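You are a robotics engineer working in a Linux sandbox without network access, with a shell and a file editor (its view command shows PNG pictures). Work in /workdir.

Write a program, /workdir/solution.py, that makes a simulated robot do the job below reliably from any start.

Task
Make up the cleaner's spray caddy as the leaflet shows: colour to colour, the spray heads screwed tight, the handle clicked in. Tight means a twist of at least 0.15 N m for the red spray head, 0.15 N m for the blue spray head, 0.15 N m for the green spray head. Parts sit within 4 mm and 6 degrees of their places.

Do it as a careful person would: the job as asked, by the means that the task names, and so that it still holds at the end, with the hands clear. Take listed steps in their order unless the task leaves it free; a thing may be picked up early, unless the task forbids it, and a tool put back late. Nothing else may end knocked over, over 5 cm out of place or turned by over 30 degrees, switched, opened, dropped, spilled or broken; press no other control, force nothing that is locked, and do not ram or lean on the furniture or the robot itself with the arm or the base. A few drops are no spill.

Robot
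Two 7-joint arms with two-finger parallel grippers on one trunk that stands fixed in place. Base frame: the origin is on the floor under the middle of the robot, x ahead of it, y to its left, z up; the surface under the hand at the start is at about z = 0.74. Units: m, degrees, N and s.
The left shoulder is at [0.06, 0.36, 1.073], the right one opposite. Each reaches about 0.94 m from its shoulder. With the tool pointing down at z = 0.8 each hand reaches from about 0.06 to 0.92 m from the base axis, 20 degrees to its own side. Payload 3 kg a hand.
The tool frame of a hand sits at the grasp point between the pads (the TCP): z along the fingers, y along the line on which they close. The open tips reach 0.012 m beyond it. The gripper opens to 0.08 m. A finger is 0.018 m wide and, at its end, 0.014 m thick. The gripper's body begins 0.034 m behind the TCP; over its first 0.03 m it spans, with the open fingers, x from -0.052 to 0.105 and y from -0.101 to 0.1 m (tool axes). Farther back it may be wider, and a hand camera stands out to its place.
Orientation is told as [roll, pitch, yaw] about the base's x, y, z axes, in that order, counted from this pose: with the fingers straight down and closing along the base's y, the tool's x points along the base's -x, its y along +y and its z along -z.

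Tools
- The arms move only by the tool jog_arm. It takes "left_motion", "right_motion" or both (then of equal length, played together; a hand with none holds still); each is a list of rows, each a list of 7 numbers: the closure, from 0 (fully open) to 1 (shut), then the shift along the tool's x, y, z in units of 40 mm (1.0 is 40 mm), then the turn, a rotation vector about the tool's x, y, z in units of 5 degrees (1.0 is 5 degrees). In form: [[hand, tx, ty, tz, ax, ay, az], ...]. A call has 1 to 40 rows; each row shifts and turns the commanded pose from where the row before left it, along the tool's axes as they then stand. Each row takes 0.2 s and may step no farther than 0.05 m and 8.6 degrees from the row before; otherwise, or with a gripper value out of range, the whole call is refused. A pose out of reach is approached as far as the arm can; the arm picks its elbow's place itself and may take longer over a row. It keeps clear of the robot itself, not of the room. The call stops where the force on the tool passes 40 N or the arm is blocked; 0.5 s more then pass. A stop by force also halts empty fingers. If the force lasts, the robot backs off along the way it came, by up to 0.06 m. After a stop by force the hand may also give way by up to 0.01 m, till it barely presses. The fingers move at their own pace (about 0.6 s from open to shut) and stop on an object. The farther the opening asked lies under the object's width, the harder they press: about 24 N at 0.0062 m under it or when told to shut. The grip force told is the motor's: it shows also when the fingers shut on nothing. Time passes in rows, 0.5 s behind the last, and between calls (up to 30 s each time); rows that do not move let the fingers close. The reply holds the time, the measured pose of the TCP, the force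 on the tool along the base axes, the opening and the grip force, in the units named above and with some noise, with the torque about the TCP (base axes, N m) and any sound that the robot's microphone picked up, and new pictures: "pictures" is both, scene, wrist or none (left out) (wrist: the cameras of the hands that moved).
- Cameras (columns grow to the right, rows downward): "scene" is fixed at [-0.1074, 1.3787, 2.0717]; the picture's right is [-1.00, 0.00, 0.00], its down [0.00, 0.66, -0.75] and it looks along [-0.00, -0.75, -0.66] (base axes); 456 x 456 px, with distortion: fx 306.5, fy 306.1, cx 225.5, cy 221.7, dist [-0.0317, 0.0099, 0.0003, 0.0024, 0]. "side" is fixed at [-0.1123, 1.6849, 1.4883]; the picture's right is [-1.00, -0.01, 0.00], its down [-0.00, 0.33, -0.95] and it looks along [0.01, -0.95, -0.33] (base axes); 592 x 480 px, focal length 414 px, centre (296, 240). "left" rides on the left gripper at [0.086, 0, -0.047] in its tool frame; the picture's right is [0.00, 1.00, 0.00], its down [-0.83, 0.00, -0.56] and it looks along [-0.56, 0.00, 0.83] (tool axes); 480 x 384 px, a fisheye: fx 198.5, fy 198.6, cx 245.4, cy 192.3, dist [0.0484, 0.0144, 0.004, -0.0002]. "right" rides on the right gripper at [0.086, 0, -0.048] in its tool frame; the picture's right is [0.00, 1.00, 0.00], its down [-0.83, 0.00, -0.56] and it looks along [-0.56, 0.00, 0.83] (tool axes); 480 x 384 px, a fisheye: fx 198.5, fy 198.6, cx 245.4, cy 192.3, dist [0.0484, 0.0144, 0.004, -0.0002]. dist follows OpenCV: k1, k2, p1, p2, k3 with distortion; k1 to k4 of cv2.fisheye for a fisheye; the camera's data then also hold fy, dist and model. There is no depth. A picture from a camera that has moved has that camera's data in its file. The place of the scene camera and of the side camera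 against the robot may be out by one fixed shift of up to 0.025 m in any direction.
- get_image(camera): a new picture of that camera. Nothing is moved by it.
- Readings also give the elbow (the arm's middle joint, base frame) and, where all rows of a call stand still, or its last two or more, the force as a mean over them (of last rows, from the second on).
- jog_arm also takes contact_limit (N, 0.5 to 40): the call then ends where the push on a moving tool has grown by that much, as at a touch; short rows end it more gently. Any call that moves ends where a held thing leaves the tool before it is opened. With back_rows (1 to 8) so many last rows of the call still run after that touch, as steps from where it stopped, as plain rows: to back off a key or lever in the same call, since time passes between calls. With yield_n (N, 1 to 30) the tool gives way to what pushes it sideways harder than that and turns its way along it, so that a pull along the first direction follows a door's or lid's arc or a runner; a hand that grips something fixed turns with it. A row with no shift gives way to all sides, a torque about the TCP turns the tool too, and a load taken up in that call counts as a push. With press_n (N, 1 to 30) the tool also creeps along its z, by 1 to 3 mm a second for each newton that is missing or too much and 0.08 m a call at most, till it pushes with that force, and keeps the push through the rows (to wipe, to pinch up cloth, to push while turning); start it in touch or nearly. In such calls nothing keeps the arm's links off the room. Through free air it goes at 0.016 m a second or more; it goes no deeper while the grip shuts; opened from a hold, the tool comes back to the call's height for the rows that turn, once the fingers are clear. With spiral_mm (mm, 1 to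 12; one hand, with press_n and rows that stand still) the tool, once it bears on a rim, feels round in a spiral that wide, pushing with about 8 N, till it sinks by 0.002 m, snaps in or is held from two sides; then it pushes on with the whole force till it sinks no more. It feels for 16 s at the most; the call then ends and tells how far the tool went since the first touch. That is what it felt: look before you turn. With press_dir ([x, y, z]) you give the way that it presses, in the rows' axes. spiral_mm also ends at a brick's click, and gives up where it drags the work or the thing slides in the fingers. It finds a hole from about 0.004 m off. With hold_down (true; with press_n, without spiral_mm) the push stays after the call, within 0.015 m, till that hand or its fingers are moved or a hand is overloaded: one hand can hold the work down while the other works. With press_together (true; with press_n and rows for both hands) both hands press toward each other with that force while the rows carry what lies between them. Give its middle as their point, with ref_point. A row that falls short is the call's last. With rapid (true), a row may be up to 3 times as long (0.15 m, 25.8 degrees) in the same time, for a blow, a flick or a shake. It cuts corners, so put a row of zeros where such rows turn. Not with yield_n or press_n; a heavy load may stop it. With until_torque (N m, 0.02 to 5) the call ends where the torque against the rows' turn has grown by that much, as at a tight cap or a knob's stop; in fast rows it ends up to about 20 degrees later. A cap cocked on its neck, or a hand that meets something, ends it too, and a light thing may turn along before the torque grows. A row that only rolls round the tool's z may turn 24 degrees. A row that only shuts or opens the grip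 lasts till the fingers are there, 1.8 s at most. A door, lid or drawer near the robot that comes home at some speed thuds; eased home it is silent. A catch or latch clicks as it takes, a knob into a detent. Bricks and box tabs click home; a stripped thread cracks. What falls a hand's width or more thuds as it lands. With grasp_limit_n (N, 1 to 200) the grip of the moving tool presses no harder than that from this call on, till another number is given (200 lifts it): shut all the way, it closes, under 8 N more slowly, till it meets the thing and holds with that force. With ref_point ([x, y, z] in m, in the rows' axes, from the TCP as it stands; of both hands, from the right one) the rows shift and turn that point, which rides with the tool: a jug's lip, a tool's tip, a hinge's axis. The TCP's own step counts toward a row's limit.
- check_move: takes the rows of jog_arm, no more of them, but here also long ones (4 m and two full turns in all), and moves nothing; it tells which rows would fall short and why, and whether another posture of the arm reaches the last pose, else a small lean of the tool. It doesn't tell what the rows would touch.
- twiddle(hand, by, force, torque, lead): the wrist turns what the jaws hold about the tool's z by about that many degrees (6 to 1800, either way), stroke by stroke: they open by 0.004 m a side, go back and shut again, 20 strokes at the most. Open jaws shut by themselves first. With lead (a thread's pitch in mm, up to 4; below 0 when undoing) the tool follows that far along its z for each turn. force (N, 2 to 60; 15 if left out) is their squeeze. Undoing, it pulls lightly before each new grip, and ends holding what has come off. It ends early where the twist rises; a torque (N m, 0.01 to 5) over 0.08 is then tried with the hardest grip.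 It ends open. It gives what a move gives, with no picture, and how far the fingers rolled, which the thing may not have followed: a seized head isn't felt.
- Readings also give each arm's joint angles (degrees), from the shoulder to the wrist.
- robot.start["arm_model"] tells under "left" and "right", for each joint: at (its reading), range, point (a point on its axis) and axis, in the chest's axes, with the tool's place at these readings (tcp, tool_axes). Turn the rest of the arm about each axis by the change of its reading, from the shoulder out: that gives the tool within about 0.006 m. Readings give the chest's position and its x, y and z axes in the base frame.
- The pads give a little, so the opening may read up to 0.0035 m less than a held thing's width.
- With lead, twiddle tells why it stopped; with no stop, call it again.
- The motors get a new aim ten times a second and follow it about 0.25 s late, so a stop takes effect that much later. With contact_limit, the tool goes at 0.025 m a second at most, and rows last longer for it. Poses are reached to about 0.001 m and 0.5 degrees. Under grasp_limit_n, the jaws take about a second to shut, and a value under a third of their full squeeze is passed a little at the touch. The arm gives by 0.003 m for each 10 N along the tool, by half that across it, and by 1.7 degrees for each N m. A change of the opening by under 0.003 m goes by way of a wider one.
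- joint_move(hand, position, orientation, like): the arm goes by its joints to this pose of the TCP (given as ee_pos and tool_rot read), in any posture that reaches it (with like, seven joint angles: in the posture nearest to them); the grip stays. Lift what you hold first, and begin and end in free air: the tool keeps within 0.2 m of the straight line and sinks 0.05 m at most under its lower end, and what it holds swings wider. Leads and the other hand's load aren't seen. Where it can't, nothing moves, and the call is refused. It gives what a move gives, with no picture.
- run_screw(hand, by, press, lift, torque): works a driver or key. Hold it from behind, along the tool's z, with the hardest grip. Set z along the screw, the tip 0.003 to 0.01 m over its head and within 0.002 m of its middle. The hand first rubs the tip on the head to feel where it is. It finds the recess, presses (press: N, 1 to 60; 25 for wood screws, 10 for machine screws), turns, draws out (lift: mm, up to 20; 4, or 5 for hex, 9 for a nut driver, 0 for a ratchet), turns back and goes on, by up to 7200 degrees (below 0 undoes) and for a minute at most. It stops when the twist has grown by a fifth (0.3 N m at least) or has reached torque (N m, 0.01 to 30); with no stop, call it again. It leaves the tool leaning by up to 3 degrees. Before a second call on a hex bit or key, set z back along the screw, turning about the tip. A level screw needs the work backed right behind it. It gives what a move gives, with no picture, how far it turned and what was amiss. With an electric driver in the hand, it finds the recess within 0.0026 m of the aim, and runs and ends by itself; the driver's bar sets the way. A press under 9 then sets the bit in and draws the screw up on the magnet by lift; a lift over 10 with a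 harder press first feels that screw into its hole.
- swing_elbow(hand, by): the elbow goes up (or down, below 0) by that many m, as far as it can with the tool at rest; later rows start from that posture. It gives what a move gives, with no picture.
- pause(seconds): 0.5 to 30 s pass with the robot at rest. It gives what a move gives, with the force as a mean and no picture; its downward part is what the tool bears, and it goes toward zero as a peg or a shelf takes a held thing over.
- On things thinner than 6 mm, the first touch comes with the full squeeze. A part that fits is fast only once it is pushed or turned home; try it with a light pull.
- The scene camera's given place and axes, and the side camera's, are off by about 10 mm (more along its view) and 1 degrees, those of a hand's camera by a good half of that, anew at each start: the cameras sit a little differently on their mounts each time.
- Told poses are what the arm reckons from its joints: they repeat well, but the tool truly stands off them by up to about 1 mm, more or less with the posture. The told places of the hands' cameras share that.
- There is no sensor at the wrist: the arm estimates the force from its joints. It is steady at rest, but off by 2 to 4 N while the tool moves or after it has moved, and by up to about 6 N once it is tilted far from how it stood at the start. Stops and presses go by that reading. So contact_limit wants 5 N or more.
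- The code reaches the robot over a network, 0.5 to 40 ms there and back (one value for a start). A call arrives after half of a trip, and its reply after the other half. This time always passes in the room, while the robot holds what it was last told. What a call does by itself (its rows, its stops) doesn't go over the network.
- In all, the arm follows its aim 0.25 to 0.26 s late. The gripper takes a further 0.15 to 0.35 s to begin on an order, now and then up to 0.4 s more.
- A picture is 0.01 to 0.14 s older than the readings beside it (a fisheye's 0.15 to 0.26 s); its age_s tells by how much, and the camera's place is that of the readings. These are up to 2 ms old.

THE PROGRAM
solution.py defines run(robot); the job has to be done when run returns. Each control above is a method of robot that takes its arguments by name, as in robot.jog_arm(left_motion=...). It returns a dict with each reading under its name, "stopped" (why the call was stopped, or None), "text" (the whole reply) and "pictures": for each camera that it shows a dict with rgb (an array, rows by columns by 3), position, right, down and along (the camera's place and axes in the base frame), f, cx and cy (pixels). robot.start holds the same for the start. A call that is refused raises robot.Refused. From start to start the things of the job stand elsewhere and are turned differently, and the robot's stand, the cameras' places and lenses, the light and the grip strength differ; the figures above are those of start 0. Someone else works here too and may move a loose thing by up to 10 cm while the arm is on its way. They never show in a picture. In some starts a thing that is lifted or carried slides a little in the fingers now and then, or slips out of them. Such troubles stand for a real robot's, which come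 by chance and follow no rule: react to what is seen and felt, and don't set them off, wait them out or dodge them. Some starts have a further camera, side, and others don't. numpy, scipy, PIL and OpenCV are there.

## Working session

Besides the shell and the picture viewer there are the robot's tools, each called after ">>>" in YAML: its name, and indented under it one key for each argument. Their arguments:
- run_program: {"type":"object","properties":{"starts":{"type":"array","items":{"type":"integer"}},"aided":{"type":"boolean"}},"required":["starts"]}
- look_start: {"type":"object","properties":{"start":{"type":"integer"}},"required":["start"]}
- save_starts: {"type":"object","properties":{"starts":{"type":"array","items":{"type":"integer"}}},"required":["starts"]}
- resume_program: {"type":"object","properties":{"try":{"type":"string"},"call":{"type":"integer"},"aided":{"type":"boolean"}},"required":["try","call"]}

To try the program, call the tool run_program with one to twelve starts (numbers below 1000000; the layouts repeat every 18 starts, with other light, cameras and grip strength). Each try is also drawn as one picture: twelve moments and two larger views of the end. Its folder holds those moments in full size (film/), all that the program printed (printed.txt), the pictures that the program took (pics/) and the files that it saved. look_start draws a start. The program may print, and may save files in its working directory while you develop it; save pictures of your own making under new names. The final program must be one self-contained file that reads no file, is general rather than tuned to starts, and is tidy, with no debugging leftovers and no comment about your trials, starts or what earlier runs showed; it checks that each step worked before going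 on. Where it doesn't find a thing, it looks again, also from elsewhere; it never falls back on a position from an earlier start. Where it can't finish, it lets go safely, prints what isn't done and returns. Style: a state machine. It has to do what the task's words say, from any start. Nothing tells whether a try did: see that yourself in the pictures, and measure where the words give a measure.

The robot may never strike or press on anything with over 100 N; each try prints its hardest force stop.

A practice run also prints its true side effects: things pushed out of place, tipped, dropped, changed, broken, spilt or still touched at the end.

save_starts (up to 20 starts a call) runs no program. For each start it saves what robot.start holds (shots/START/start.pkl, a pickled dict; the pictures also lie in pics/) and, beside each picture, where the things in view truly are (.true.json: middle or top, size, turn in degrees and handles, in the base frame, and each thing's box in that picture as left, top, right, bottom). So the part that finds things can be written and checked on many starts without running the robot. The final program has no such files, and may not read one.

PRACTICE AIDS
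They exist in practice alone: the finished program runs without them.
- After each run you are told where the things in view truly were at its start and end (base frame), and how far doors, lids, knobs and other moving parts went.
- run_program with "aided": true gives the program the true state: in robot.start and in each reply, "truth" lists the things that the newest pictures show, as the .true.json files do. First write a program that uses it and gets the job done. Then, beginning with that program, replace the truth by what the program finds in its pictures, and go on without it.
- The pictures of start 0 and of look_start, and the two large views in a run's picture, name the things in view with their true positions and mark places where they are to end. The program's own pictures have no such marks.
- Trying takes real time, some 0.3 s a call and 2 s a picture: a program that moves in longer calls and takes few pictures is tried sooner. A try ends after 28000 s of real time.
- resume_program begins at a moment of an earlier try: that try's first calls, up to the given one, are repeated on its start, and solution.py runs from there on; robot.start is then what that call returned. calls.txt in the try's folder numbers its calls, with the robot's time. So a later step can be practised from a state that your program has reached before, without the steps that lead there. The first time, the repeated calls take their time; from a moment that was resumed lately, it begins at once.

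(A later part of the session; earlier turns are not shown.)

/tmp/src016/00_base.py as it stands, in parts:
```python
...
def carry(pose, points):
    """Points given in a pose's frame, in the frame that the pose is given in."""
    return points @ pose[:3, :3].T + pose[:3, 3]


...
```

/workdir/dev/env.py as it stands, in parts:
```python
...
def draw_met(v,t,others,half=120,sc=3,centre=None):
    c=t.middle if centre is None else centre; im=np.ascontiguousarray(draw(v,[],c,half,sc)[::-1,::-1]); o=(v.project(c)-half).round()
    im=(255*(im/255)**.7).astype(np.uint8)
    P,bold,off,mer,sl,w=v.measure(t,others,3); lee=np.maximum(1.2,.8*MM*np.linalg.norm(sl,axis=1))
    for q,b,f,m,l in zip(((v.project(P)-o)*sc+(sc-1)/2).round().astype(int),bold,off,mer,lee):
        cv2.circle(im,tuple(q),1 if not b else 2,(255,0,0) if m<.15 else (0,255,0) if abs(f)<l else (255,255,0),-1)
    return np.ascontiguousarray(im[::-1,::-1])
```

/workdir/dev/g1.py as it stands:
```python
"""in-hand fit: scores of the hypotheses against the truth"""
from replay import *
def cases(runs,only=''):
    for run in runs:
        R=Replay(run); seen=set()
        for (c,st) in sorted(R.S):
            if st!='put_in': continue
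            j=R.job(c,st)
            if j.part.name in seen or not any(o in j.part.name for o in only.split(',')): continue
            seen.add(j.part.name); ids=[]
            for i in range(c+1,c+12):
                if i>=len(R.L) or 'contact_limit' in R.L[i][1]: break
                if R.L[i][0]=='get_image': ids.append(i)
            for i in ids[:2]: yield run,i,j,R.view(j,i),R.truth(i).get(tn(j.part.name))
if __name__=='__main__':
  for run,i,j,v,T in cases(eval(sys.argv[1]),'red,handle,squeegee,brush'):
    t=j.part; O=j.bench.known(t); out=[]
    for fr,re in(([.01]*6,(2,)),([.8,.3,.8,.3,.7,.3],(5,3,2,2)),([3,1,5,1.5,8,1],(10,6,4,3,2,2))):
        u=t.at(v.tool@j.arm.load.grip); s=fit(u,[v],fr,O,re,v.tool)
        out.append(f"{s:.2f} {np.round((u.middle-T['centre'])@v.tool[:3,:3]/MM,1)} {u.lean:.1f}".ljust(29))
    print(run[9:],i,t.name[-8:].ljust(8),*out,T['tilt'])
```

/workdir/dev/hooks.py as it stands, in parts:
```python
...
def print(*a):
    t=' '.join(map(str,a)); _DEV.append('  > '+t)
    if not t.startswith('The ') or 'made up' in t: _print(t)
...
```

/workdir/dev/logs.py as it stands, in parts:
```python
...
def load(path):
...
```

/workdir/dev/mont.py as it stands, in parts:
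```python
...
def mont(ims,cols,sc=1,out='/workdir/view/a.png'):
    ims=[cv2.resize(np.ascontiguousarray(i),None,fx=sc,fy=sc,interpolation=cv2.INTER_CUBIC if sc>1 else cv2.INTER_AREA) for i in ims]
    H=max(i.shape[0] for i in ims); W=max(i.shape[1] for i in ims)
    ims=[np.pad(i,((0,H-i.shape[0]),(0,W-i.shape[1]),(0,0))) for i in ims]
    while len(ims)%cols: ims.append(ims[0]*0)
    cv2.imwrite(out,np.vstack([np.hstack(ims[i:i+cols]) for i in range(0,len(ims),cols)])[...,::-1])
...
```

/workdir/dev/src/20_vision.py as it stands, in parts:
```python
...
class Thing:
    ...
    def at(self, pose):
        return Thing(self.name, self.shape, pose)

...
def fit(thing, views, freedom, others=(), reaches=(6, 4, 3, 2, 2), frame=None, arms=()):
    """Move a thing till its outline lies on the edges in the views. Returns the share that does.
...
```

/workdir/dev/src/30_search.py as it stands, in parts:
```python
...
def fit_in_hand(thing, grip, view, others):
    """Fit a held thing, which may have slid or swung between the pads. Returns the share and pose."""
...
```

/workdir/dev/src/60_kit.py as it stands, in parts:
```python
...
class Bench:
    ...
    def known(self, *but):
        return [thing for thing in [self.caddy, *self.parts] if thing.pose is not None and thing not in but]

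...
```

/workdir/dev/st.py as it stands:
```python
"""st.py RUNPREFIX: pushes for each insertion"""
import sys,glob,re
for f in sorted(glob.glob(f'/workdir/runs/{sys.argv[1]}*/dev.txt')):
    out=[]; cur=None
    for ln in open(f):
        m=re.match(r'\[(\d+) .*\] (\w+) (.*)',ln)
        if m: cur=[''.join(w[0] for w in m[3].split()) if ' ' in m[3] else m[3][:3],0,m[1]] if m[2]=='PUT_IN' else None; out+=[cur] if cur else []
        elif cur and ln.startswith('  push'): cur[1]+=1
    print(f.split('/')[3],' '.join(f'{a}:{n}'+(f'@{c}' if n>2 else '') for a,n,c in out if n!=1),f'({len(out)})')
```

>>> run_program:
  starts: [1,3,4,6,7,8,9,10,14,15,16,17]
  aided: true

```text
start 1: the program ran to its end; ended at 988 s after 492 calls; force stops 0; side effects: none; picture: runs/017_start1/film.png
truly, at the start (base frame, m): spray caddy middle [0.536, 0.05, 0.761], turned 47.0 degrees; red label bottle middle [0.657, 0.281, 0.806], turned 75.0 degrees; red refill middle [0.723, -0.175, 0.803], turned -90.0 degrees; blue label bottle middle [0.769, 0.207, 0.806], turned -170.0 degrees; blue refill middle [0.593, -0.175, 0.803], turned -90.0 degrees; green label bottle middle [0.523, 0.369, 0.806], turned 27.0 degrees; green refill middle [0.658, -0.175, 0.803], turned -90.0 degrees; keyboard brush middle [0.788, -0.175, 0.81], turned -90.0 degrees; small yellow squeegee middle [0.8, -0.26, 0.801], turned 0.0 degrees; red spray head middle [0.674, 0.423, 0.769], turned 70.0 degrees; blue spray head middle [0.797, 0.437, 0.769], turned -91.0 degrees; green spray head middle [0.791, 0.088, 0.769], turned -8.0 degrees; black carrying handle middle [0.645, -0.26, 0.817], turned 0.0 degrees; thumb nut middle [0.625, 0.49, 0.748], turned 90.0 degrees
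truly, at the end (base frame, m): spray caddy middle [0.536, 0.05, 0.761], turned 47.0 degrees; red label bottle middle [0.49, -0.058, 0.812], turned 135.0 degrees; red refill middle [0.491, -0.057, 0.837], turned -81.0 degrees; blue label bottle middle [0.566, 0.022, 0.812], turned 46.0 degrees; blue refill middle [0.565, 0.023, 0.837], turned 1.0 degrees; green label bottle middle [0.641, 0.103, 0.812], turned -135.0 degrees; green refill middle [0.641, 0.102, 0.837], turned 26.0 degrees; keyboard brush middle [0.419, 0.008, 0.811], turned 14.0 degrees; small yellow squeegee middle [0.562, 0.163, 0.802], turned 47.0 degrees; red spray head middle [0.501, -0.067, 0.894], turned 50.0 degrees; blue spray head middle [0.576, 0.013, 0.894], turned 47.0 degrees; green spray head middle [0.651, 0.093, 0.894], turned 49.0 degrees; black carrying handle middle [0.519, 0.066, 0.824], turned 47.0 degrees; white charger middle [0.64, 0.57, 0.775], turned 0.0 degrees; thumb nut middle [0.625, 0.49, 0.748], turned 90.0 degrees
The caddy is made up.

start 3: the program ran to its end; ended at 1488 s after 738 calls; force stops 0; side effects: none; picture: runs/017_start3/film.png
truly, at the start (base frame, m): spray caddy middle [0.684, -0.02, 0.761], turned -91.0 degrees; red label bottle middle [0.603, 0.207, 0.806], turned -165.0 degrees; red refill middle [0.723, -0.225, 0.803], turned -90.0 degrees; blue label bottle middle [0.814, 0.025, 0.806], turned 102.0 degrees; blue refill middle [0.593, -0.225, 0.803], turned -90.0 degrees; green label bottle middle [0.482, 0.062, 0.806], turned -19.0 degrees; green refill middle [0.658, -0.225, 0.803], turned -90.0 degrees; keyboard brush middle [0.788, -0.225, 0.81], turned -90.0 degrees; small yellow squeegee middle [0.8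, -0.31, 0.801], turned 0.0 degrees; red spray head middle [0.501, 0.33, 0.769], turned 163.0 degrees; blue spray head middle [0.513, 0.225, 0.769], turned 7.0 degrees; green spray head middle [0.723, 0.203, 0.769], turned 81.0 degrees; black carrying handle middle [0.645, -0.31, 0.817], turned 0.0 degrees; thumb nut middle [0.625, 0.44, 0.748], turned 90.0 degrees; thumb nut middle [0.685, 0.44, 0.748], turned 90.0 degrees; yellow network insert middle [0.745, 0.44, 0.755], turned -90.0 degrees
truly, at the end (base frame, m): spray caddy middle [0.683, -0.019, 0.761], turned -92.0 degrees; red label bottle middle [0.645, 0.092, 0.812], turned 177.0 degrees; red refill middle [0.645, 0.091, 0.837], turned 19.0 degrees; blue label bottle middle [0.642, -0.018, 0.812], turned 177.0 degrees; blue refill middle [0.642, -0.019, 0.837], turned -110.0 degrees; green label bottle middle [0.639, -0.128, 0.812], turned 87.0 degrees; green refill middle [0.639, -0.128, 0.837], turned -17.0 degrees; keyboard brush middle [0.788, -0.225, 0.81], turned -90.0 degrees; small yellow squeegee middle [0.74, -0.1, 0.814], turned 89.0 degrees; red spray head middle [0.631, 0.092, 0.894], turned -91.0 degrees; blue spray head middle [0.628, -0.018, 0.894], turned -92.0 degrees; green spray head middle [0.625, -0.128, 0.894], turned -92.0 degrees; black carrying handle middle [0.706, -0.02, 0.824], turned 88.0 degrees; leaflet middle [0.98, 0.011, 0.873], turned -90.0 degrees; white charger middle [0.64, 0.52, 0.775], turned 0.0 degrees; thumb nut middle [0.625, 0.44, 0.748], turned 90.0 degrees
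PICK: the red spray head is no longer where it was
CLICK: the handle has not clicked in
PUT_IN: the squeegee is not seen to sit in its place
SURVEY: the squeegee is not to be seen
SURVEY: the squeegee is not to be seen
SURVEY: the squeegee is not to be seen
 dev cap

start 4: the program ran to its end; ended at 959 s after 464 calls; force stops 0; side effects: none; picture: runs/017_start4/film.png
truly, at the start (base frame, m): spray caddy middle [0.591, -0.014, 0.761], turned -89.0 degrees; red label bottle middle [0.48, 0.187, 0.806], turned 174.0 degrees; red refill middle [0.673, -0.225, 0.803], turned -90.0 degrees; blue label bottle middle [0.461, 0.087, 0.806], turned -22.0 degrees; blue refill middle [0.543, -0.225, 0.803], turned -90.0 degrees; green label bottle middle [0.642, 0.208, 0.806], turned -128.0 degrees; green refill middle [0.608, -0.225, 0.803], turned -90.0 degrees; keyboard brush middle [0.738, -0.225, 0.81], turned -90.0 degrees; small yellow squeegee middle [0.75, -0.31, 0.801], turned 0.0 degrees; red spray head middle [0.725, 0.061, 0.769], turned 180.0 degrees; blue spray head middle [0.839, 0.31, 0.769], turned 94.0 degrees; green spray head middle [0.733, 0.146, 0.769], turned 88.0 degrees; black carrying handle middle [0.595, -0.31, 0.817], turned 0.0 degrees
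truly, at the end (base frame, m): spray caddy middle [0.592, -0.014, 0.761], turned -89.0 degrees; red label bottle middle [0.549, 0.096, 0.812], turned 89.0 degrees; red refill middle [0.549, 0.096, 0.837], turned -58.0 degrees; blue label bottle middle [0.551, -0.014, 0.812], turned 89.0 degrees; blue refill middle [0.55, -0.014, 0.837], turned -102.0 degrees; green label bottle middle [0.552, -0.124, 0.812], turned 179.0 degrees; green refill middle [0.551, -0.125, 0.837], turned -58.0 degrees; keyboard brush middle [0.647, 0.096, 0.811], turned 19.0 degrees; small yellow squeegee middle [0.65, -0.114, 0.802], turned 90.0 degrees; red spray head middle [0.535, 0.096, 0.894], turned -90.0 degrees; blue spray head middle [0.537, -0.015, 0.894], turned -89.0 degrees; green spray head middle [0.538, -0.124, 0.894], turned -90.0 degrees; black carrying handle middle [0.614, -0.014, 0.824], turned 90.0 degrees; white charger middle [0.59, 0.52, 0.775], turned 0.0 degrees; thumb nut middle [0.575, 0.44, 0.748], turned 90.0 degrees; black charger middle [0.665, 0.52, 0.78], turned 0.0 degrees
The caddy is made up.

start 6: the program ran to its end; ended at 1544 s after 698 calls; force stops 0; side effects: none; picture: runs/017_start6/film.png
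truly, at the start (base frame, m): spray caddy middle [0.72, -0.029, 0.761], turned -85.0 degrees; red label bottle middle [0.554, 0.0, 0.806], turned 24.0 degrees; red refill middle [0.773, -0.225, 0.803], turned -90.0 degrees; blue label bottle middle [0.843, 0.234, 0.806], turned 37.0 degrees; blue refill middle [0.643, -0.225, 0.803], turned -90.0 degrees; green label bottle middle [0.64, 0.206, 0.806], turned -135.0 degrees; green refill middle [0.708, -0.225, 0.803], turned -90.0 degrees; keyboard brush middle [0.838, -0.225, 0.81], turned -90.0 degrees; small yellow squeegee middle [0.85, -0.31, 0.801], turned 0.0 degrees; red spray head middle [0.71, 0.392, 0.755], turned 93.0 degrees; blue spray head middle [0.47, 0.262, 0.769], turned -16.0 degrees; green spray head middle [0.749, 0.202, 0.769], turned -47.0 degrees; black carrying handle middle [0.695, -0.31, 0.817], turned 0.0 degrees; thumb nut middle [0.675, 0.441, 0.748], turned 92.0 degrees; white charger middle [0.69, 0.52, 0.775], turned 0.0 degrees; thumb nut middle [0.735, 0.44, 0.748], turned 90.0 degrees
truly, at the end (base frame, m): spray caddy middle [0.72, -0.029, 0.761], turned -85.0 degrees; red label bottle middle [0.67, 0.077, 0.812], turned -87.0 degrees; red refill middle [0.67, 0.078, 0.837], turned -93.0 degrees; blue label bottle middle [0.679, -0.032, 0.812], turned 93.0 degrees; blue refill middle [0.68, -0.032, 0.837], turned -101.0 degrees; green label bottle middle [0.688, -0.142, 0.812], turned -87.0 degrees; green refill middle [0.688, -0.141, 0.837], turned -34.0 degrees; keyboard brush middle [0.767, 0.086, 0.811], turned -65.0 degrees; small yellow squeegee middle [0.786, -0.124, 0.802], turned 95.0 degrees; red spray head middle [0.656, 0.076, 0.894], turned -83.0 degrees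; blue spray head middle [0.665, -0.034, 0.894], turned -84.0 degrees; green spray head middle [0.675, -0.143, 0.894], turned -86.0 degrees; black carrying handle middle [0.743, -0.027, 0.824], turned 95.0 degrees
PUT_IN: the blue spray head cannot be put in as it is held now
PUT_IN: the blue spray head cannot be put in as it is held now
PICK: the blue spray head is no longer where it was
CLICK: the handle has not clicked in
The caddy is made up.

start 7: the program ran to its end; ended at 1428 s after 842 calls; force stops 0; side effects: none; picture: runs/017_start7/film.png
truly, at the start (base frame, m): spray caddy middle [0.503, -0.049, 0.761], turned 148.0 degrees; red label bottle middle [0.388, 0.287, 0.806], turned 63.0 degrees; red refill middle [0.723, -0.225, 0.803], turned -90.0 degrees; blue label bottle middle [0.606, 0.193, 0.806], turned 83.0 degrees; blue refill middle [0.593, -0.225, 0.803], turned -90.0 degrees; green label bottle middle [0.413, 0.153, 0.806], turned -141.0 degrees; green refill middle [0.658, -0.225, 0.803], turned -90.0 degrees; keyboard brush middle [0.788, -0.225, 0.81], turned -90.0 degrees; small yellow squeegee middle [0.8, -0.31, 0.801], turned 0.0 degrees; red spray head middle [0.786, 0.163, 0.769], turned -87.0 degrees; blue spray head middle [0.775, 0.061, 0.769], turned 176.0 degrees; green spray head middle [0.842, 0.237, 0.769], turned 91.0 degrees; black carrying handle middle [0.645, -0.31, 0.817], turned 0.0 degrees; thumb nut middle [0.625, 0.44, 0.748], turned 90.0 degrees; thumb nut middle [0.685, 0.44, 0.748], turned 90.0 degrees; yellow network insert middle [0.745, 0.44, 0.755], turned -90.0 degrees
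truly, at the end (base frame, m): spray caddy middle [0.503, -0.049, 0.761], turned 148.0 degrees; red label bottle middle [0.618, -0.073, 0.812], turned 56.0 degrees; red refill middle [0.618, -0.073, 0.837], turned -50.0 degrees; blue label bottle middle [0.525, -0.014, 0.812], turned 56.0 degrees; blue refill middle [0.525, -0.014, 0.837], turned -33.0 degrees; green label bottle middle [0.432, 0.044, 0.812], turned -124.0 degrees; green refill middle [0.431, 0.045, 0.837], turned 57.0 degrees; keyboard brush middle [0.788, -0.225, 0.81], turned -90.0 degrees; small yellow squeegee middle [0.853, -0.31, 0.786], turned 1.0 degrees; red spray head middle [0.624, -0.061, 0.894], turned 152.0 degrees; blue spray head middle [0.532, -0.003, 0.894], turned 148.0 degrees; green spray head middle [0.439, 0.056, 0.894], turned 149.0 degrees; black carrying handle middle [0.491, -0.069, 0.824], turned -32.0 degrees; white charger middle [0.64, 0.52, 0.775], turned 0.0 degrees; thumb nut middle [0.625, 0.44, 0.748], turned 90.0 degrees
PUT_IN: the green spray head does not go in
PUT_IN: the squeegee does not go in
PUT_IN: the squeegee does not go in
SURVEY: the squeegee is not to be seen
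SURVEY: the squeegee is not to be seen
 dev cap

start 8: the program ran to its end; ended at 1109 s after 535 calls; force stops 0; side effects: none; picture: runs/017_start8/film.png
truly, at the start (base frame, m): spray caddy middle [0.7, -0.082, 0.761], turned -92.0 degrees; red label bottle middle [0.848, -0.1, 0.806], turned -98.0 degrees; red refill middle [0.773, -0.325, 0.803], turned -90.0 degrees; blue label bottle middle [0.84, -0.189, 0.806], turned 26.0 degrees; blue refill middle [0.643, -0.325, 0.803], turned -90.0 degrees; green label bottle middle [0.765, 0.136, 0.806], turned -165.0 degrees; green refill middle [0.708, -0.325, 0.803], turned -90.0 degrees; keyboard brush middle [0.838, -0.325, 0.81], turned -90.0 degrees; small yellow squeegee middle [0.85, -0.41, 0.801], turned 0.0 degrees; red spray head middle [0.555, 0.058, 0.769], turned 133.0 degrees; blue spray head middle [0.86, 0.113, 0.769], turned 160.0 degrees; green spray head middle [0.574, 0.145, 0.769], turned 93.0 degrees; black carrying handle middle [0.695, -0.41, 0.817], turned 0.0 degrees
truly, at the end (base frame, m): spray caddy middle [0.7, -0.082, 0.761], turned -92.0 degrees; red label bottle middle [0.663, 0.03, 0.812], turned -92.0 degrees; red refill middle [0.664, 0.03, 0.837], turned 38.0 degrees; blue label bottle middle [0.659, -0.081, 0.812], turned 87.0 degrees; blue refill middle [0.659, -0.08, 0.837], turned 96.0 degrees; green label bottle middle [0.655, -0.191, 0.812], turned -94.0 degrees; green refill middle [0.656, -0.191, 0.837], turned 45.0 degrees; keyboard brush middle [0.761, 0.025, 0.811], turned -67.0 degrees; small yellow squeegee middle [0.753, -0.185, 0.802], turned 88.0 degrees; red spray head middle [0.649, 0.03, 0.894], turned -92.0 degrees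; blue spray head middle [0.645, -0.08, 0.894], turned -92.0 degrees; green spray head middle [0.641, -0.19, 0.894], turned -93.0 degrees; black carrying handle middle [0.723, -0.083, 0.824], turned 88.0 degrees
PICK: the fingers met something on their way to the blue spray head
The caddy is made up.

start 9: the program ran to its end; ended at 1048 s after 515 calls; force stops 0; side effects: none; picture: runs/017_start9/film.png
truly, at the start (base frame, m): spray caddy middle [0.481, -0.148, 0.761], turned -175.0 degrees; red label bottle middle [0.511, 0.075, 0.806], turned 40.0 degrees; red refill middle [0.723, -0.275, 0.803], turned -90.0 degrees; blue label bottle middle [0.665, 0.121, 0.806], turned 130.0 degrees; blue refill middle [0.593, -0.275, 0.803], turned -90.0 degrees; green label bottle middle [0.695, -0.031, 0.806], turned -73.0 degrees; green refill middle [0.658, -0.275, 0.803], turned -90.0 degrees; keyboard brush middle [0.788, -0.275, 0.81], turned -90.0 degrees; small yellow squeegee middle [0.8, -0.36, 0.801], turned 0.0 degrees; red spray head middle [0.652, 0.243, 0.777], turned -54.0 degrees; blue spray head middle [0.482, 0.202, 0.769], turned 118.0 degrees; green spray head middle [0.744, 0.238, 0.777], turned 24.0 degrees; black carrying handle middle [0.645, -0.36, 0.817], turned 0.0 degrees; thumb nut middle [0.685, 0.39, 0.748], turned 90.0 degrees; thumb nut middle [0.625, 0.39, 0.748], turned 90.0 degrees; yellow network insert middle [0.745, 0.39, 0.755], turned -90.0 degrees
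truly, at the end (base frame, m): spray caddy middle [0.481, -0.148, 0.761], turned -175.0 degrees; red label bottle middle [0.587, -0.099, 0.812], turned 3.0 degrees; red refill middle [0.587, -0.099, 0.837], turned -37.0 degrees; blue label bottle middle [0.478, -0.108, 0.812], turned 93.0 degrees; blue refill middle [0.477, -0.108, 0.837], turned -29.0 degrees; green label bottle middle [0.368, -0.116, 0.812], turned 93.0 degrees; green refill middle [0.368, -0.117, 0.837], turned -21.0 degrees; keyboard brush middle [0.595, -0.196, 0.811], turned -176.0 degrees; small yellow squeegee middle [0.386, -0.213, 0.802], turned -175.0 degrees; red spray head middle [0.586, -0.085, 0.894], turned -174.0 degrees; blue spray head middle [0.476, -0.094, 0.894], turned -174.0 degrees; green spray head middle [0.367, -0.103, 0.894], turned -178.0 degrees; black carrying handle middle [0.483, -0.171, 0.824], turned 5.0 degrees; white charger middle [0.64, 0.47, 0.775], turned 0.0 degrees
The caddy is made up.

start 10: the program ran to its end; ended at 1151 s after 617 calls; force stops 0; side effects: none; picture: runs/017_start10/film.png
truly, at the start (base frame, m): spray caddy middle [0.625, -0.024, 0.761], turned 177.0 degrees; red label bottle middle [0.686, 0.119, 0.806], turned 46.0 degrees; red refill middle [0.723, -0.175, 0.803], turned -90.0 degrees; blue label bottle middle [0.85, 0.437, 0.806], turned 4.0 degrees; blue refill middle [0.593, -0.175, 0.803], turned -90.0 degrees; green label bottle middle [0.519, 0.26, 0.806], turned -131.0 degrees; green refill middle [0.658, -0.175, 0.803], turned -90.0 degrees; keyboard brush middle [0.788, -0.175, 0.81], turned -90.0 degrees; small yellow squeegee middle [0.8, -0.26, 0.801], turned 0.0 degrees; red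 spray head middle [0.514, 0.143, 0.769], turned -106.0 degrees; blue spray head middle [0.776, 0.215, 0.769], turned 45.0 degrees; green spray head middle [0.641, 0.411, 0.769], turned -49.0 degrees; black carrying handle middle [0.645, -0.26, 0.817], turned 0.0 degrees
truly, at the end (base frame, m): spray caddy middle [0.625, -0.024, 0.761], turned 177.0 degrees; red label bottle middle [0.737, 0.01, 0.812], turned 176.0 degrees; red refill middle [0.737, 0.01, 0.837], turned -77.0 degrees; blue label bottle middle [0.627, 0.017, 0.812], turned -5.0 degrees; blue refill middle [0.627, 0.017, 0.837], turned 11.0 degrees; green label bottle middle [0.518, 0.023, 0.812], turned 177.0 degrees; green refill middle [0.518, 0.023, 0.837], turned -124.0 degrees; keyboard brush middle [0.788, -0.175, 0.81], turned -90.0 degrees; small yellow squeegee middle [0.8, -0.26, 0.801], turned 0.0 degrees; red spray head middle [0.737, 0.024, 0.894], turned 179.0 degrees; blue spray head middle [0.628, 0.03, 0.894], turned 176.0 degrees; green spray head middle [0.584, 0.281, 0.755], turned 76.0 degrees; black carrying handle middle [0.645, -0.26, 0.817], turned 0.0 degrees; thumb nut middle [0.625, 0.49, 0.748], turned 90.0 degrees; thumb nut middle [0.685, 0.49, 0.748], turned 90.0 degrees; yellow network insert middle [0.745, 0.49, 0.755], turned -90.0 degrees
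PICK: the red spray head is no longer where it was
PUT_IN: the red spray head does not go in
PUT_IN: the caddy is no longer where it was
PUT_IN: the caddy is no longer where it was
PUT_IN: the caddy is no longer where it was
PUT_IN: the caddy is no longer where it was
PUT_IN: the caddy is no longer where it was
RECOVER: the green spray head has slipped out of the fingers
 dev cap

start 14: the program ran to its end; ended at 471 s after 232 calls; force stops 0; side effects: none; picture: runs/017_start14/film.png
truly, at the start (base frame, m): spray caddy middle [0.62, -0.093, 0.761], turned -180.0 degrees; red label bottle middle [0.431, 0.208, 0.806], turned 135.0 degrees; red refill middle [0.723, -0.225, 0.803], turned -90.0 degrees; blue label bottle middle [0.795, 0.213, 0.806], turned -25.0 degrees; blue refill middle [0.593, -0.225, 0.803], turned -90.0 degrees; green label bottle middle [0.639, 0.171, 0.806], turned 18.0 degrees; green refill middle [0.658, -0.225, 0.803], turned -90.0 degrees; keyboard brush middle [0.788, -0.225, 0.81], turned -90.0 degrees; small yellow squeegee middle [0.8, -0.31, 0.801], turned 0.0 degrees; red spray head middle [0.774, 0.393, 0.755], turned 99.0 degrees; blue spray head middle [0.74, 0.066, 0.769], turned 134.0 degrees; green spray head middle [0.867, 0.384, 0.769], turned -81.0 degrees; black carrying handle middle [0.645, -0.31, 0.817], turned 0.0 degrees; thumb nut middle [0.625, 0.44, 0.748], turned 90.0 degrees; thumb nut middle [0.685, 0.44, 0.748], turned 90.0 degrees; yellow network insert middle [0.746, 0.441, 0.755], turned -91.0 degrees
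truly, at the end (base frame, m): spray caddy middle [0.62, -0.093, 0.761], turned -180.0 degrees; red label bottle middle [0.73, -0.052, 0.812], turned 180.0 degrees; red refill middle [0.729, -0.052, 0.837], turned -35.0 degrees; blue label bottle middle [0.62, -0.051, 0.812], turned 0.0 degrees; blue refill middle [0.62, -0.051, 0.837], turned -1.0 degrees; green label bottle middle [0.509, -0.052, 0.812], turned 0.0 degrees; green refill middle [0.508, -0.051, 0.837], turned 46.0 degrees; keyboard brush middle [0.788, -0.225, 0.81], turned -90.0 degrees; small yellow squeegee middle [0.8, -0.31, 0.801], turned 0.0 degrees; red spray head middle [0.577, 0.114, 0.769], turned 113.0 degrees; blue spray head middle [0.74, 0.066, 0.769], turned 134.0 degrees; green spray head middle [0.867, 0.384, 0.769], turned -81.0 degrees; black carrying handle middle [0.645, -0.31, 0.817], turned 0.0 degrees; leaflet middle [0.971, 0.009, 0.873], turned -88.0 degrees; white charger middle [0.64, 0.52, 0.775], turned 0.0 degrees; thumb nut middle [0.625, 0.44, 0.748], turned 90.0 degrees
PUT_IN: the red spray head has slipped out of the fingers
IN(job,R) if '_MAIN' in globals() else job.run(first)
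                                                   ~~~~~~~^^^^^^^
  File "solution.py", line 1514, in run
    state = getattr(self, state.name.lower())()
  File "solution.py", line 1932, in g
    try: return f()
                ~^^
  File "solution.py", line 1619, in survey
    change = (0, 1, -1)[self.troubles[self.part] % 3]
             ~~~~~~~~~~^^^^^^^^^^^^^^^^^^^^^^^^^^^^^^
TypeError: tuple indices must be integers or slices, not float

start 15: the program ran to its end; ended at 1034 s after 524 calls; force stops 0; side effects: none; picture: runs/017_start15/film.png
truly, at the start (base frame, m): spray caddy middle [0.796, -0.107, 0.761], turned 104.0 degrees; red label bottle middle [0.613, 0.132, 0.806], turned -152.0 degrees; red refill middle [0.772, -0.325, 0.803], turned -90.0 degrees; blue label bottle middle [0.792, 0.143, 0.806], turned -111.0 degrees; blue refill middle [0.642, -0.325, 0.803], turned -90.0 degrees; green label bottle middle [0.571, -0.012, 0.806], turned 156.0 degrees; green refill middle [0.708, -0.325, 0.803], turned -90.0 degrees; keyboard brush middle [0.838, -0.325, 0.81], turned -90.0 degrees; small yellow squeegee middle [0.85, -0.41, 0.801], turned 0.0 degrees; red spray head middle [0.578, 0.219, 0.769], turned 106.0 degrees; blue spray head middle [0.791, 0.283, 0.769], turned -89.0 degrees; green spray head middle [0.923, 0.158, 0.769], turned 86.0 degrees; black carrying handle middle [0.695, -0.41, 0.817], turned 0.0 degrees; thumb nut middle [0.675, 0.34, 0.748], turned 90.0 degrees; white charger middle [0.69, 0.42, 0.775], turned 0.0 degrees; thumb nut middle [0.735, 0.34, 0.748], turned 90.0 degrees
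truly, at the end (base frame, m): spray caddy middle [0.724, -0.085, 0.761], turned 104.0 degrees; red label bottle middle [0.79, -0.182, 0.812], turned -167.0 degrees; red refill middle [0.789, -0.182, 0.837], turned -166.0 degrees; blue label bottle middle [0.763, -0.075, 0.812], turned -77.0 degrees; blue refill middle [0.764, -0.075, 0.837], turned 107.0 degrees; green label bottle middle [0.737, 0.032, 0.812], turned 104.0 degrees; green refill middle [0.737, 0.032, 0.837], turned 0.0 degrees; keyboard brush middle [0.838, -0.325, 0.81], turned -90.0 degrees; small yellow squeegee middle [0.85, -0.41, 0.801], turned 0.0 degrees; red spray head middle [0.803, -0.178, 0.894], turned 105.0 degrees; blue spray head middle [0.777, -0.072, 0.894], turned 102.0 degrees; green spray head middle [0.921, 0.193, 0.755], turned -115.0 degrees; black carrying handle middle [0.695, -0.41, 0.817], turned 0.0 degrees; leaflet middle [1.024, -0.1, 0.873], turned -90.0 degrees
PUT_IN: the green spray head has slipped out of the fingers
PICK: no grasp brings the green spray head to its place
PICK: no grasp brings the green spray head to its place
PICK: no grasp brings the green spray head to its place
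 dev cap

start 16: the program ran to its end; ended at 1464 s after 819 calls; force stops 0; side effects: none; picture: runs/017_start16/film.png
truly, at the start (base frame, m): spray caddy middle [0.515, -0.061, 0.761], turned 168.0 degrees; red label bottle middle [0.603, 0.22, 0.806], turned 173.0 degrees; red refill middle [0.723, -0.225, 0.803], turned -90.0 degrees; blue label bottle middle [0.854, 0.342, 0.806], turned -56.0 degrees; blue refill middle [0.593, -0.225, 0.803], turned -90.0 degrees; green label bottle middle [0.6, 0.131, 0.806], turned 79.0 degrees; green refill middle [0.658, -0.225, 0.803], turned -90.0 degrees; keyboard brush middle [0.788, -0.225, 0.81], turned -90.0 degrees; small yellow squeegee middle [0.8, -0.31, 0.801], turned 0.0 degrees; red spray head middle [0.525, 0.369, 0.769], turned 110.0 degrees; blue spray head middle [0.785, 0.044, 0.769], turned 69.0 degrees; green spray head middle [0.727, 0.37, 0.769], turned -99.0 degrees; black carrying handle middle [0.645, -0.31, 0.817], turned 0.0 degrees; thumb nut middle [0.625, 0.44, 0.748], turned 90.0 degrees; thumb nut middle [0.685, 0.44, 0.748], turned 90.0 degrees; yellow network insert middle [0.745, 0.44, 0.755], turned -90.0 degrees
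truly, at the end (base frame, m): spray caddy middle [0.515, -0.06, 0.761], turned 168.0 degrees; red label bottle middle [0.631, -0.043, 0.812], turned 166.0 degrees; red refill middle [0.631, -0.043, 0.837], turned 79.0 degrees; blue label bottle middle [0.524, -0.02, 0.812], turned -103.0 degrees; blue refill middle [0.524, -0.02, 0.837], turned 145.0 degrees; green label bottle middle [0.416, 0.003, 0.812], turned 166.0 degrees; green refill middle [0.417, 0.003, 0.837], turned -170.0 degrees; keyboard brush middle [0.788, -0.225, 0.81], turned -90.0 degrees; small yellow squeegee middle [0.789, -0.352, 0.746], turned 81.0 degrees; red spray head middle [0.634, -0.029, 0.894], turned 168.0 degrees; blue spray head middle [0.527, -0.006, 0.894], turned 168.0 degrees; green spray head middle [0.419, 0.017, 0.894], turned 169.0 degrees; black carrying handle middle [0.51, -0.082, 0.824], turned -12.0 degrees; white charger middle [0.64, 0.52, 0.775], turned 0.0 degrees; thumb nut middle [0.625, 0.44, 0.748], turned 90.0 degrees
PICK: the handle has slipped out of the fingers
PUT_IN: the squeegee does not go in
PUT_IN: the squeegee does not go in
PICK: no grasp brings the squeegee to its place
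PICK: no grasp brings the squeegee to its place
 dev cap

start 17: the program ran to its end; ended at 1093 s after 528 calls; force stops 0; side effects: none; picture: runs/017_start17/film.png
truly, at the start (base frame, m): spray caddy middle [0.653, -0.031, 0.761], turned -83.0 degrees; red label bottle middle [0.49, 0.071, 0.806], turned 144.0 degrees; red refill middle [0.722, -0.225, 0.803], turned -90.0 degrees; blue label bottle middle [0.781, 0.221, 0.806], turned -97.0 degrees; blue refill middle [0.592, -0.225, 0.803], turned -90.0 degrees; green label bottle middle [0.544, 0.209, 0.806], turned -12.0 degrees; green refill middle [0.658, -0.225, 0.803], turned -90.0 degrees; keyboard brush middle [0.787, -0.225, 0.81], turned -90.0 degrees; small yellow squeegee middle [0.8, -0.31, 0.801], turned 0.0 degrees; red spray head middle [0.7, 0.381, 0.769], turned 66.0 degrees; blue spray head middle [0.648, 0.197, 0.769], turned -126.0 degrees; green spray head middle [0.787, -0.018, 0.769], turned 175.0 degrees; black carrying handle middle [0.645, -0.31, 0.817], turned 0.0 degrees; thumb nut middle [0.625, 0.44, 0.748], turned 90.0 degrees; thumb nut middle [0.685, 0.44, 0.748], turned 90.0 degrees; white charger middle [0.64, 0.52, 0.775], turned 0.0 degrees
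truly, at the end (base frame, m): spray caddy middle [0.653, -0.031, 0.761], turned -83.0 degrees; red label bottle middle [0.6, 0.073, 0.812], turned -85.0 degrees; red refill middle [0.6, 0.073, 0.837], turned -50.0 degrees; blue label bottle middle [0.613, -0.036, 0.812], turned -85.0 degrees; blue refill middle [0.612, -0.035, 0.837], turned -83.0 degrees; green label bottle middle [0.625, -0.145, 0.812], turned -84.0 degrees; green refill middle [0.625, -0.146, 0.837], turned 154.0 degrees; keyboard brush middle [0.697, 0.085, 0.811], turned 2.0 degrees; small yellow squeegee middle [0.722, -0.124, 0.802], turned 96.0 degrees; red spray head middle [0.586, 0.071, 0.894], turned -82.0 degrees; blue spray head middle [0.599, -0.038, 0.894], turned -82.0 degrees; green spray head middle [0.612, -0.147, 0.894], turned -83.0 degrees; black carrying handle middle [0.676, -0.028, 0.824], turned 97.0 degrees; white charger middle [0.64, 0.52, 0.775], turned 0.0 degrees; thumb nut middle [0.625, 0.44, 0.748], turned 90.0 degrees
CLICK: the handle has not clicked in
The caddy is made up.
```

```bash
cd /workdir/dev; export OMP_NUM_THREADS=1 OPENBLAS_NUM_THREADS=1; python3 st.py 017; for s in 3 7 16; do echo == $s; sed -n '/PICK squeegee/,$p' ../runs/017_start$s/dev.txt | cut -c1-130 | sed 's/squeegee err//; s/ F \[.*//' | head -15; done
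```

```text
017_start1 gr:8@170 gsh:4@342 (12)
017_start10 rsh:17@249 gsh:0 gsh:0 gsh:0 gsh:0 gsh:0 (14)
017_start14 rsh:0 (7)
017_start15 rsh:2 bsh:6@300 gsh:0 (9)
017_start16 rsh:12@194 bsh:4@313 squ:17@573 squ:17@648 (12)
017_start17 rsh:3@196 gsh:2 (12)
017_start3 rsh:2 squ:12@562 (11)
017_start4  (12)
017_start6 bsh:0 bsh:0 bsh:3@417 gsh:5@490 (14)
017_start7 rsh:2 gsh:17@345 gsh:13@418 han:7@540 squ:17@597 squ:17@670 (13)
017_start8  (12)
017_start9  (12)
== 3
[550 1128.7s] PICK squeegee
  push [560] 45.0 went 45.2 hit False z 0.8477
  plan right cost 3.7 w 8 skew 0 lean 15 final True opening 0.0092
    [-0.2  0.5  0.4] tilt 0.1/0 yaw 0.2/0.0 foot 0.804
[562 1147.4s] PUT_IN squeegee
  grip [564] [-0.6  0.6  0.4] [ 0.1 12.4  0.5]  [  0.1 -11.4  -8.1] tilt 12.6/1 yaw 87.7/88.0 foot 0.934
  grip [566] [-0.  0. -0.] [0. 0. 0.]  [ -0.1  -9.5 -10.3] tilt 0.4/12 yaw 88.6/89.0 foot 0.807
  push [568] 45.0 went 17.4 hit True z 0.8749
  push [569] 27.3 went 0.8 hit True z 0.8742
  grip [571] [-0.  0. -0.] [0. 0. 0.]  [  0.7  -9.8 -11. ] tilt 0.4/13 yaw 88.7/89.0 foot 0.773
  push [573] 30.9 went 3.7 hit True z 0.8745
  push [574] 26.9 went 0.5 hit True z 0.8743
  grip [576] [-0.  0. -0.] [0. 0. 0.]  [  0.3  -9.6 -11.1] tilt 0.1/13 yaw 88.5/89.0 foot 0.773
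  push [578] 29.7 went 3.2 hit True z 0.8741
  push [579] 26.5 went 0.4 hit True z 0.8742
== 7
[585 1041.9s] PICK squeegee
  push [595] 45.0 went 44.4 hit False z 0.8473
  plan right cost 3.4 w 8 skew 0 lean 15 final True opening 0.0094
    [-0.9 -0.6 -0.2] tilt 0.6/0 yaw -0.2/0.0 foot 0.804
[597 1060.5s] PUT_IN squeegee
  grip [599] [ 0.1  0.8 -0.4] [-0.1  7.5  0.2]  [ 3.  -3.5  6.3] tilt 7.6/0 yaw -32.5/-32.0 foot 0.936
  grip [601] [ 0. -0.  0.] [0. 0. 0.]  [ 3.6 -4.7  5.9] tilt 0.1/8 yaw -32.3/-32.0 foot 0.796
  push [603] 45.0 went 3.2 hit True z 0.8894
  grip [605] [ 0. -0.  0.] [0. 0. 0.]  [ 3.9 -3.6  5.7] tilt 0.1/7 yaw -32.3/-32.0 foot 0.776
  push [607] 46.4 went 4.2 hit True z 0.8890
  grip [609] [-3.2  0.   1. ] [-0.2 -0.9  0.1]  [ 0.8 -2.3  4.1] tilt 1.0/8 yaw -32.5/-32.0 foot 0.775
  push [611] 41.0 went 1.7 hit True z 0.8883
  grip [613] [ 0. -0.  0.] [0. 0. 0.]  [ 0.1 -1.9  4.1] tilt 0.1/7 yaw -32.4/-32.0 foot 0.776
  push [615] 43.8 went 4.5 hit True z 0.8881
  grip [617] [ 0. -0.  0.] [0. 0. 0.]  [ 0.2 -2.5  3.9] tilt 0.1/7 yaw -32.4/-32.0 foot 0.776
== 16
[561 1076.6s] PICK squeegee
  push [571] 45.0 went 44.4 hit False z 0.8480
  plan right cost 4.0 w 8 skew 0 lean 15 final True opening 0.0092
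    [-0.4 -0.2  0.4] tilt 0.4/1 yaw 0.3/0.0 foot 0.803
[573 1095.1s] PUT_IN squeegee
  grip [575] [ 0.2  0.9 -0.2] [-0.9  0.2  0.1]  [-0.2 -1.7  0.4] tilt 0.6/0 yaw -11.7/-12.0 foot 0.936
  grip [577] [-2.7  0.   1.3] [-0.1  6.3  0.1]  [ 2.9 -2.6  3.3] tilt 6.6/1 yaw -12.5/-12.0 foot 0.807
  grip [579] [-0. -0.  0.] [0. 0. 0.]  [ 2.3 -2.6  3.2] tilt 0.2/6 yaw -12.5/-12.0 foot 0.799
  push [581] 45.0 went 6.0 hit True z 0.8885
  grip [583] [-0. -0.  0.] [0. 0. 0.]  [ 3.1 -3.   3.6] tilt 0.3/6 yaw -12.5/-12.0 foot 0.776
  push [585] 43.2 went 4.2 hit True z 0.8883
  grip [587] [-0. -0.  0.] [0. 0. 0.]  [ 2.5 -2.3  3.4] tilt 0.3/6 yaw -12.5/-12.0 foot 0.776
  push [589] 43.0 went 4.1 hit True z 0.8884
  grip [591] [-0. -0.  0.] [0. 0. 0.]  [ 2.6 -3.   3.7] tilt 0.6/6 yaw -12.6/-12.0 foot 0.776
  push [593] 43.3 went 4.0 hit True z 0.8886
```

```bash
cd /workdir/dev; export OMP_NUM_THREADS=1 OPENBLAS_NUM_THREADS=1; cat > g2.py <<'E'
from g1 import *
ims=[]; want=eval(sys.argv[1]); low=[]
for run in dict(want):
  for _,i,j,v,T in cases([run]):
    if (run,i) not in want: continue
    t=j.part; O=j.bench.known(t); u=t.at(v.tool@j.arm.load.grip); s=fit(u,[v],[1.5,1,1.5,.8,1.2,.6],O,(7,5,3,2,2),v.tool); s2,P=fit_in_hand(t,j.arm.load.grip,v,O); print(s,s2)
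    for L,w in((ims,u),(low,t.at(P))): L.append(draw_met(v,w,O,centre=carry(v.tool,Z*.025),half=110,sc=3)[:,130:-130])
mont(ims+low,len(ims))
E
python3 g2.py "[('017_start3',564),('017_start7',599),('017_start16',577)]"
```

```text
0.487079123429237 0.721474905008419
0.55859206779218 0.6614378886942514
0.5227444241283385 0.5827444241283386
```

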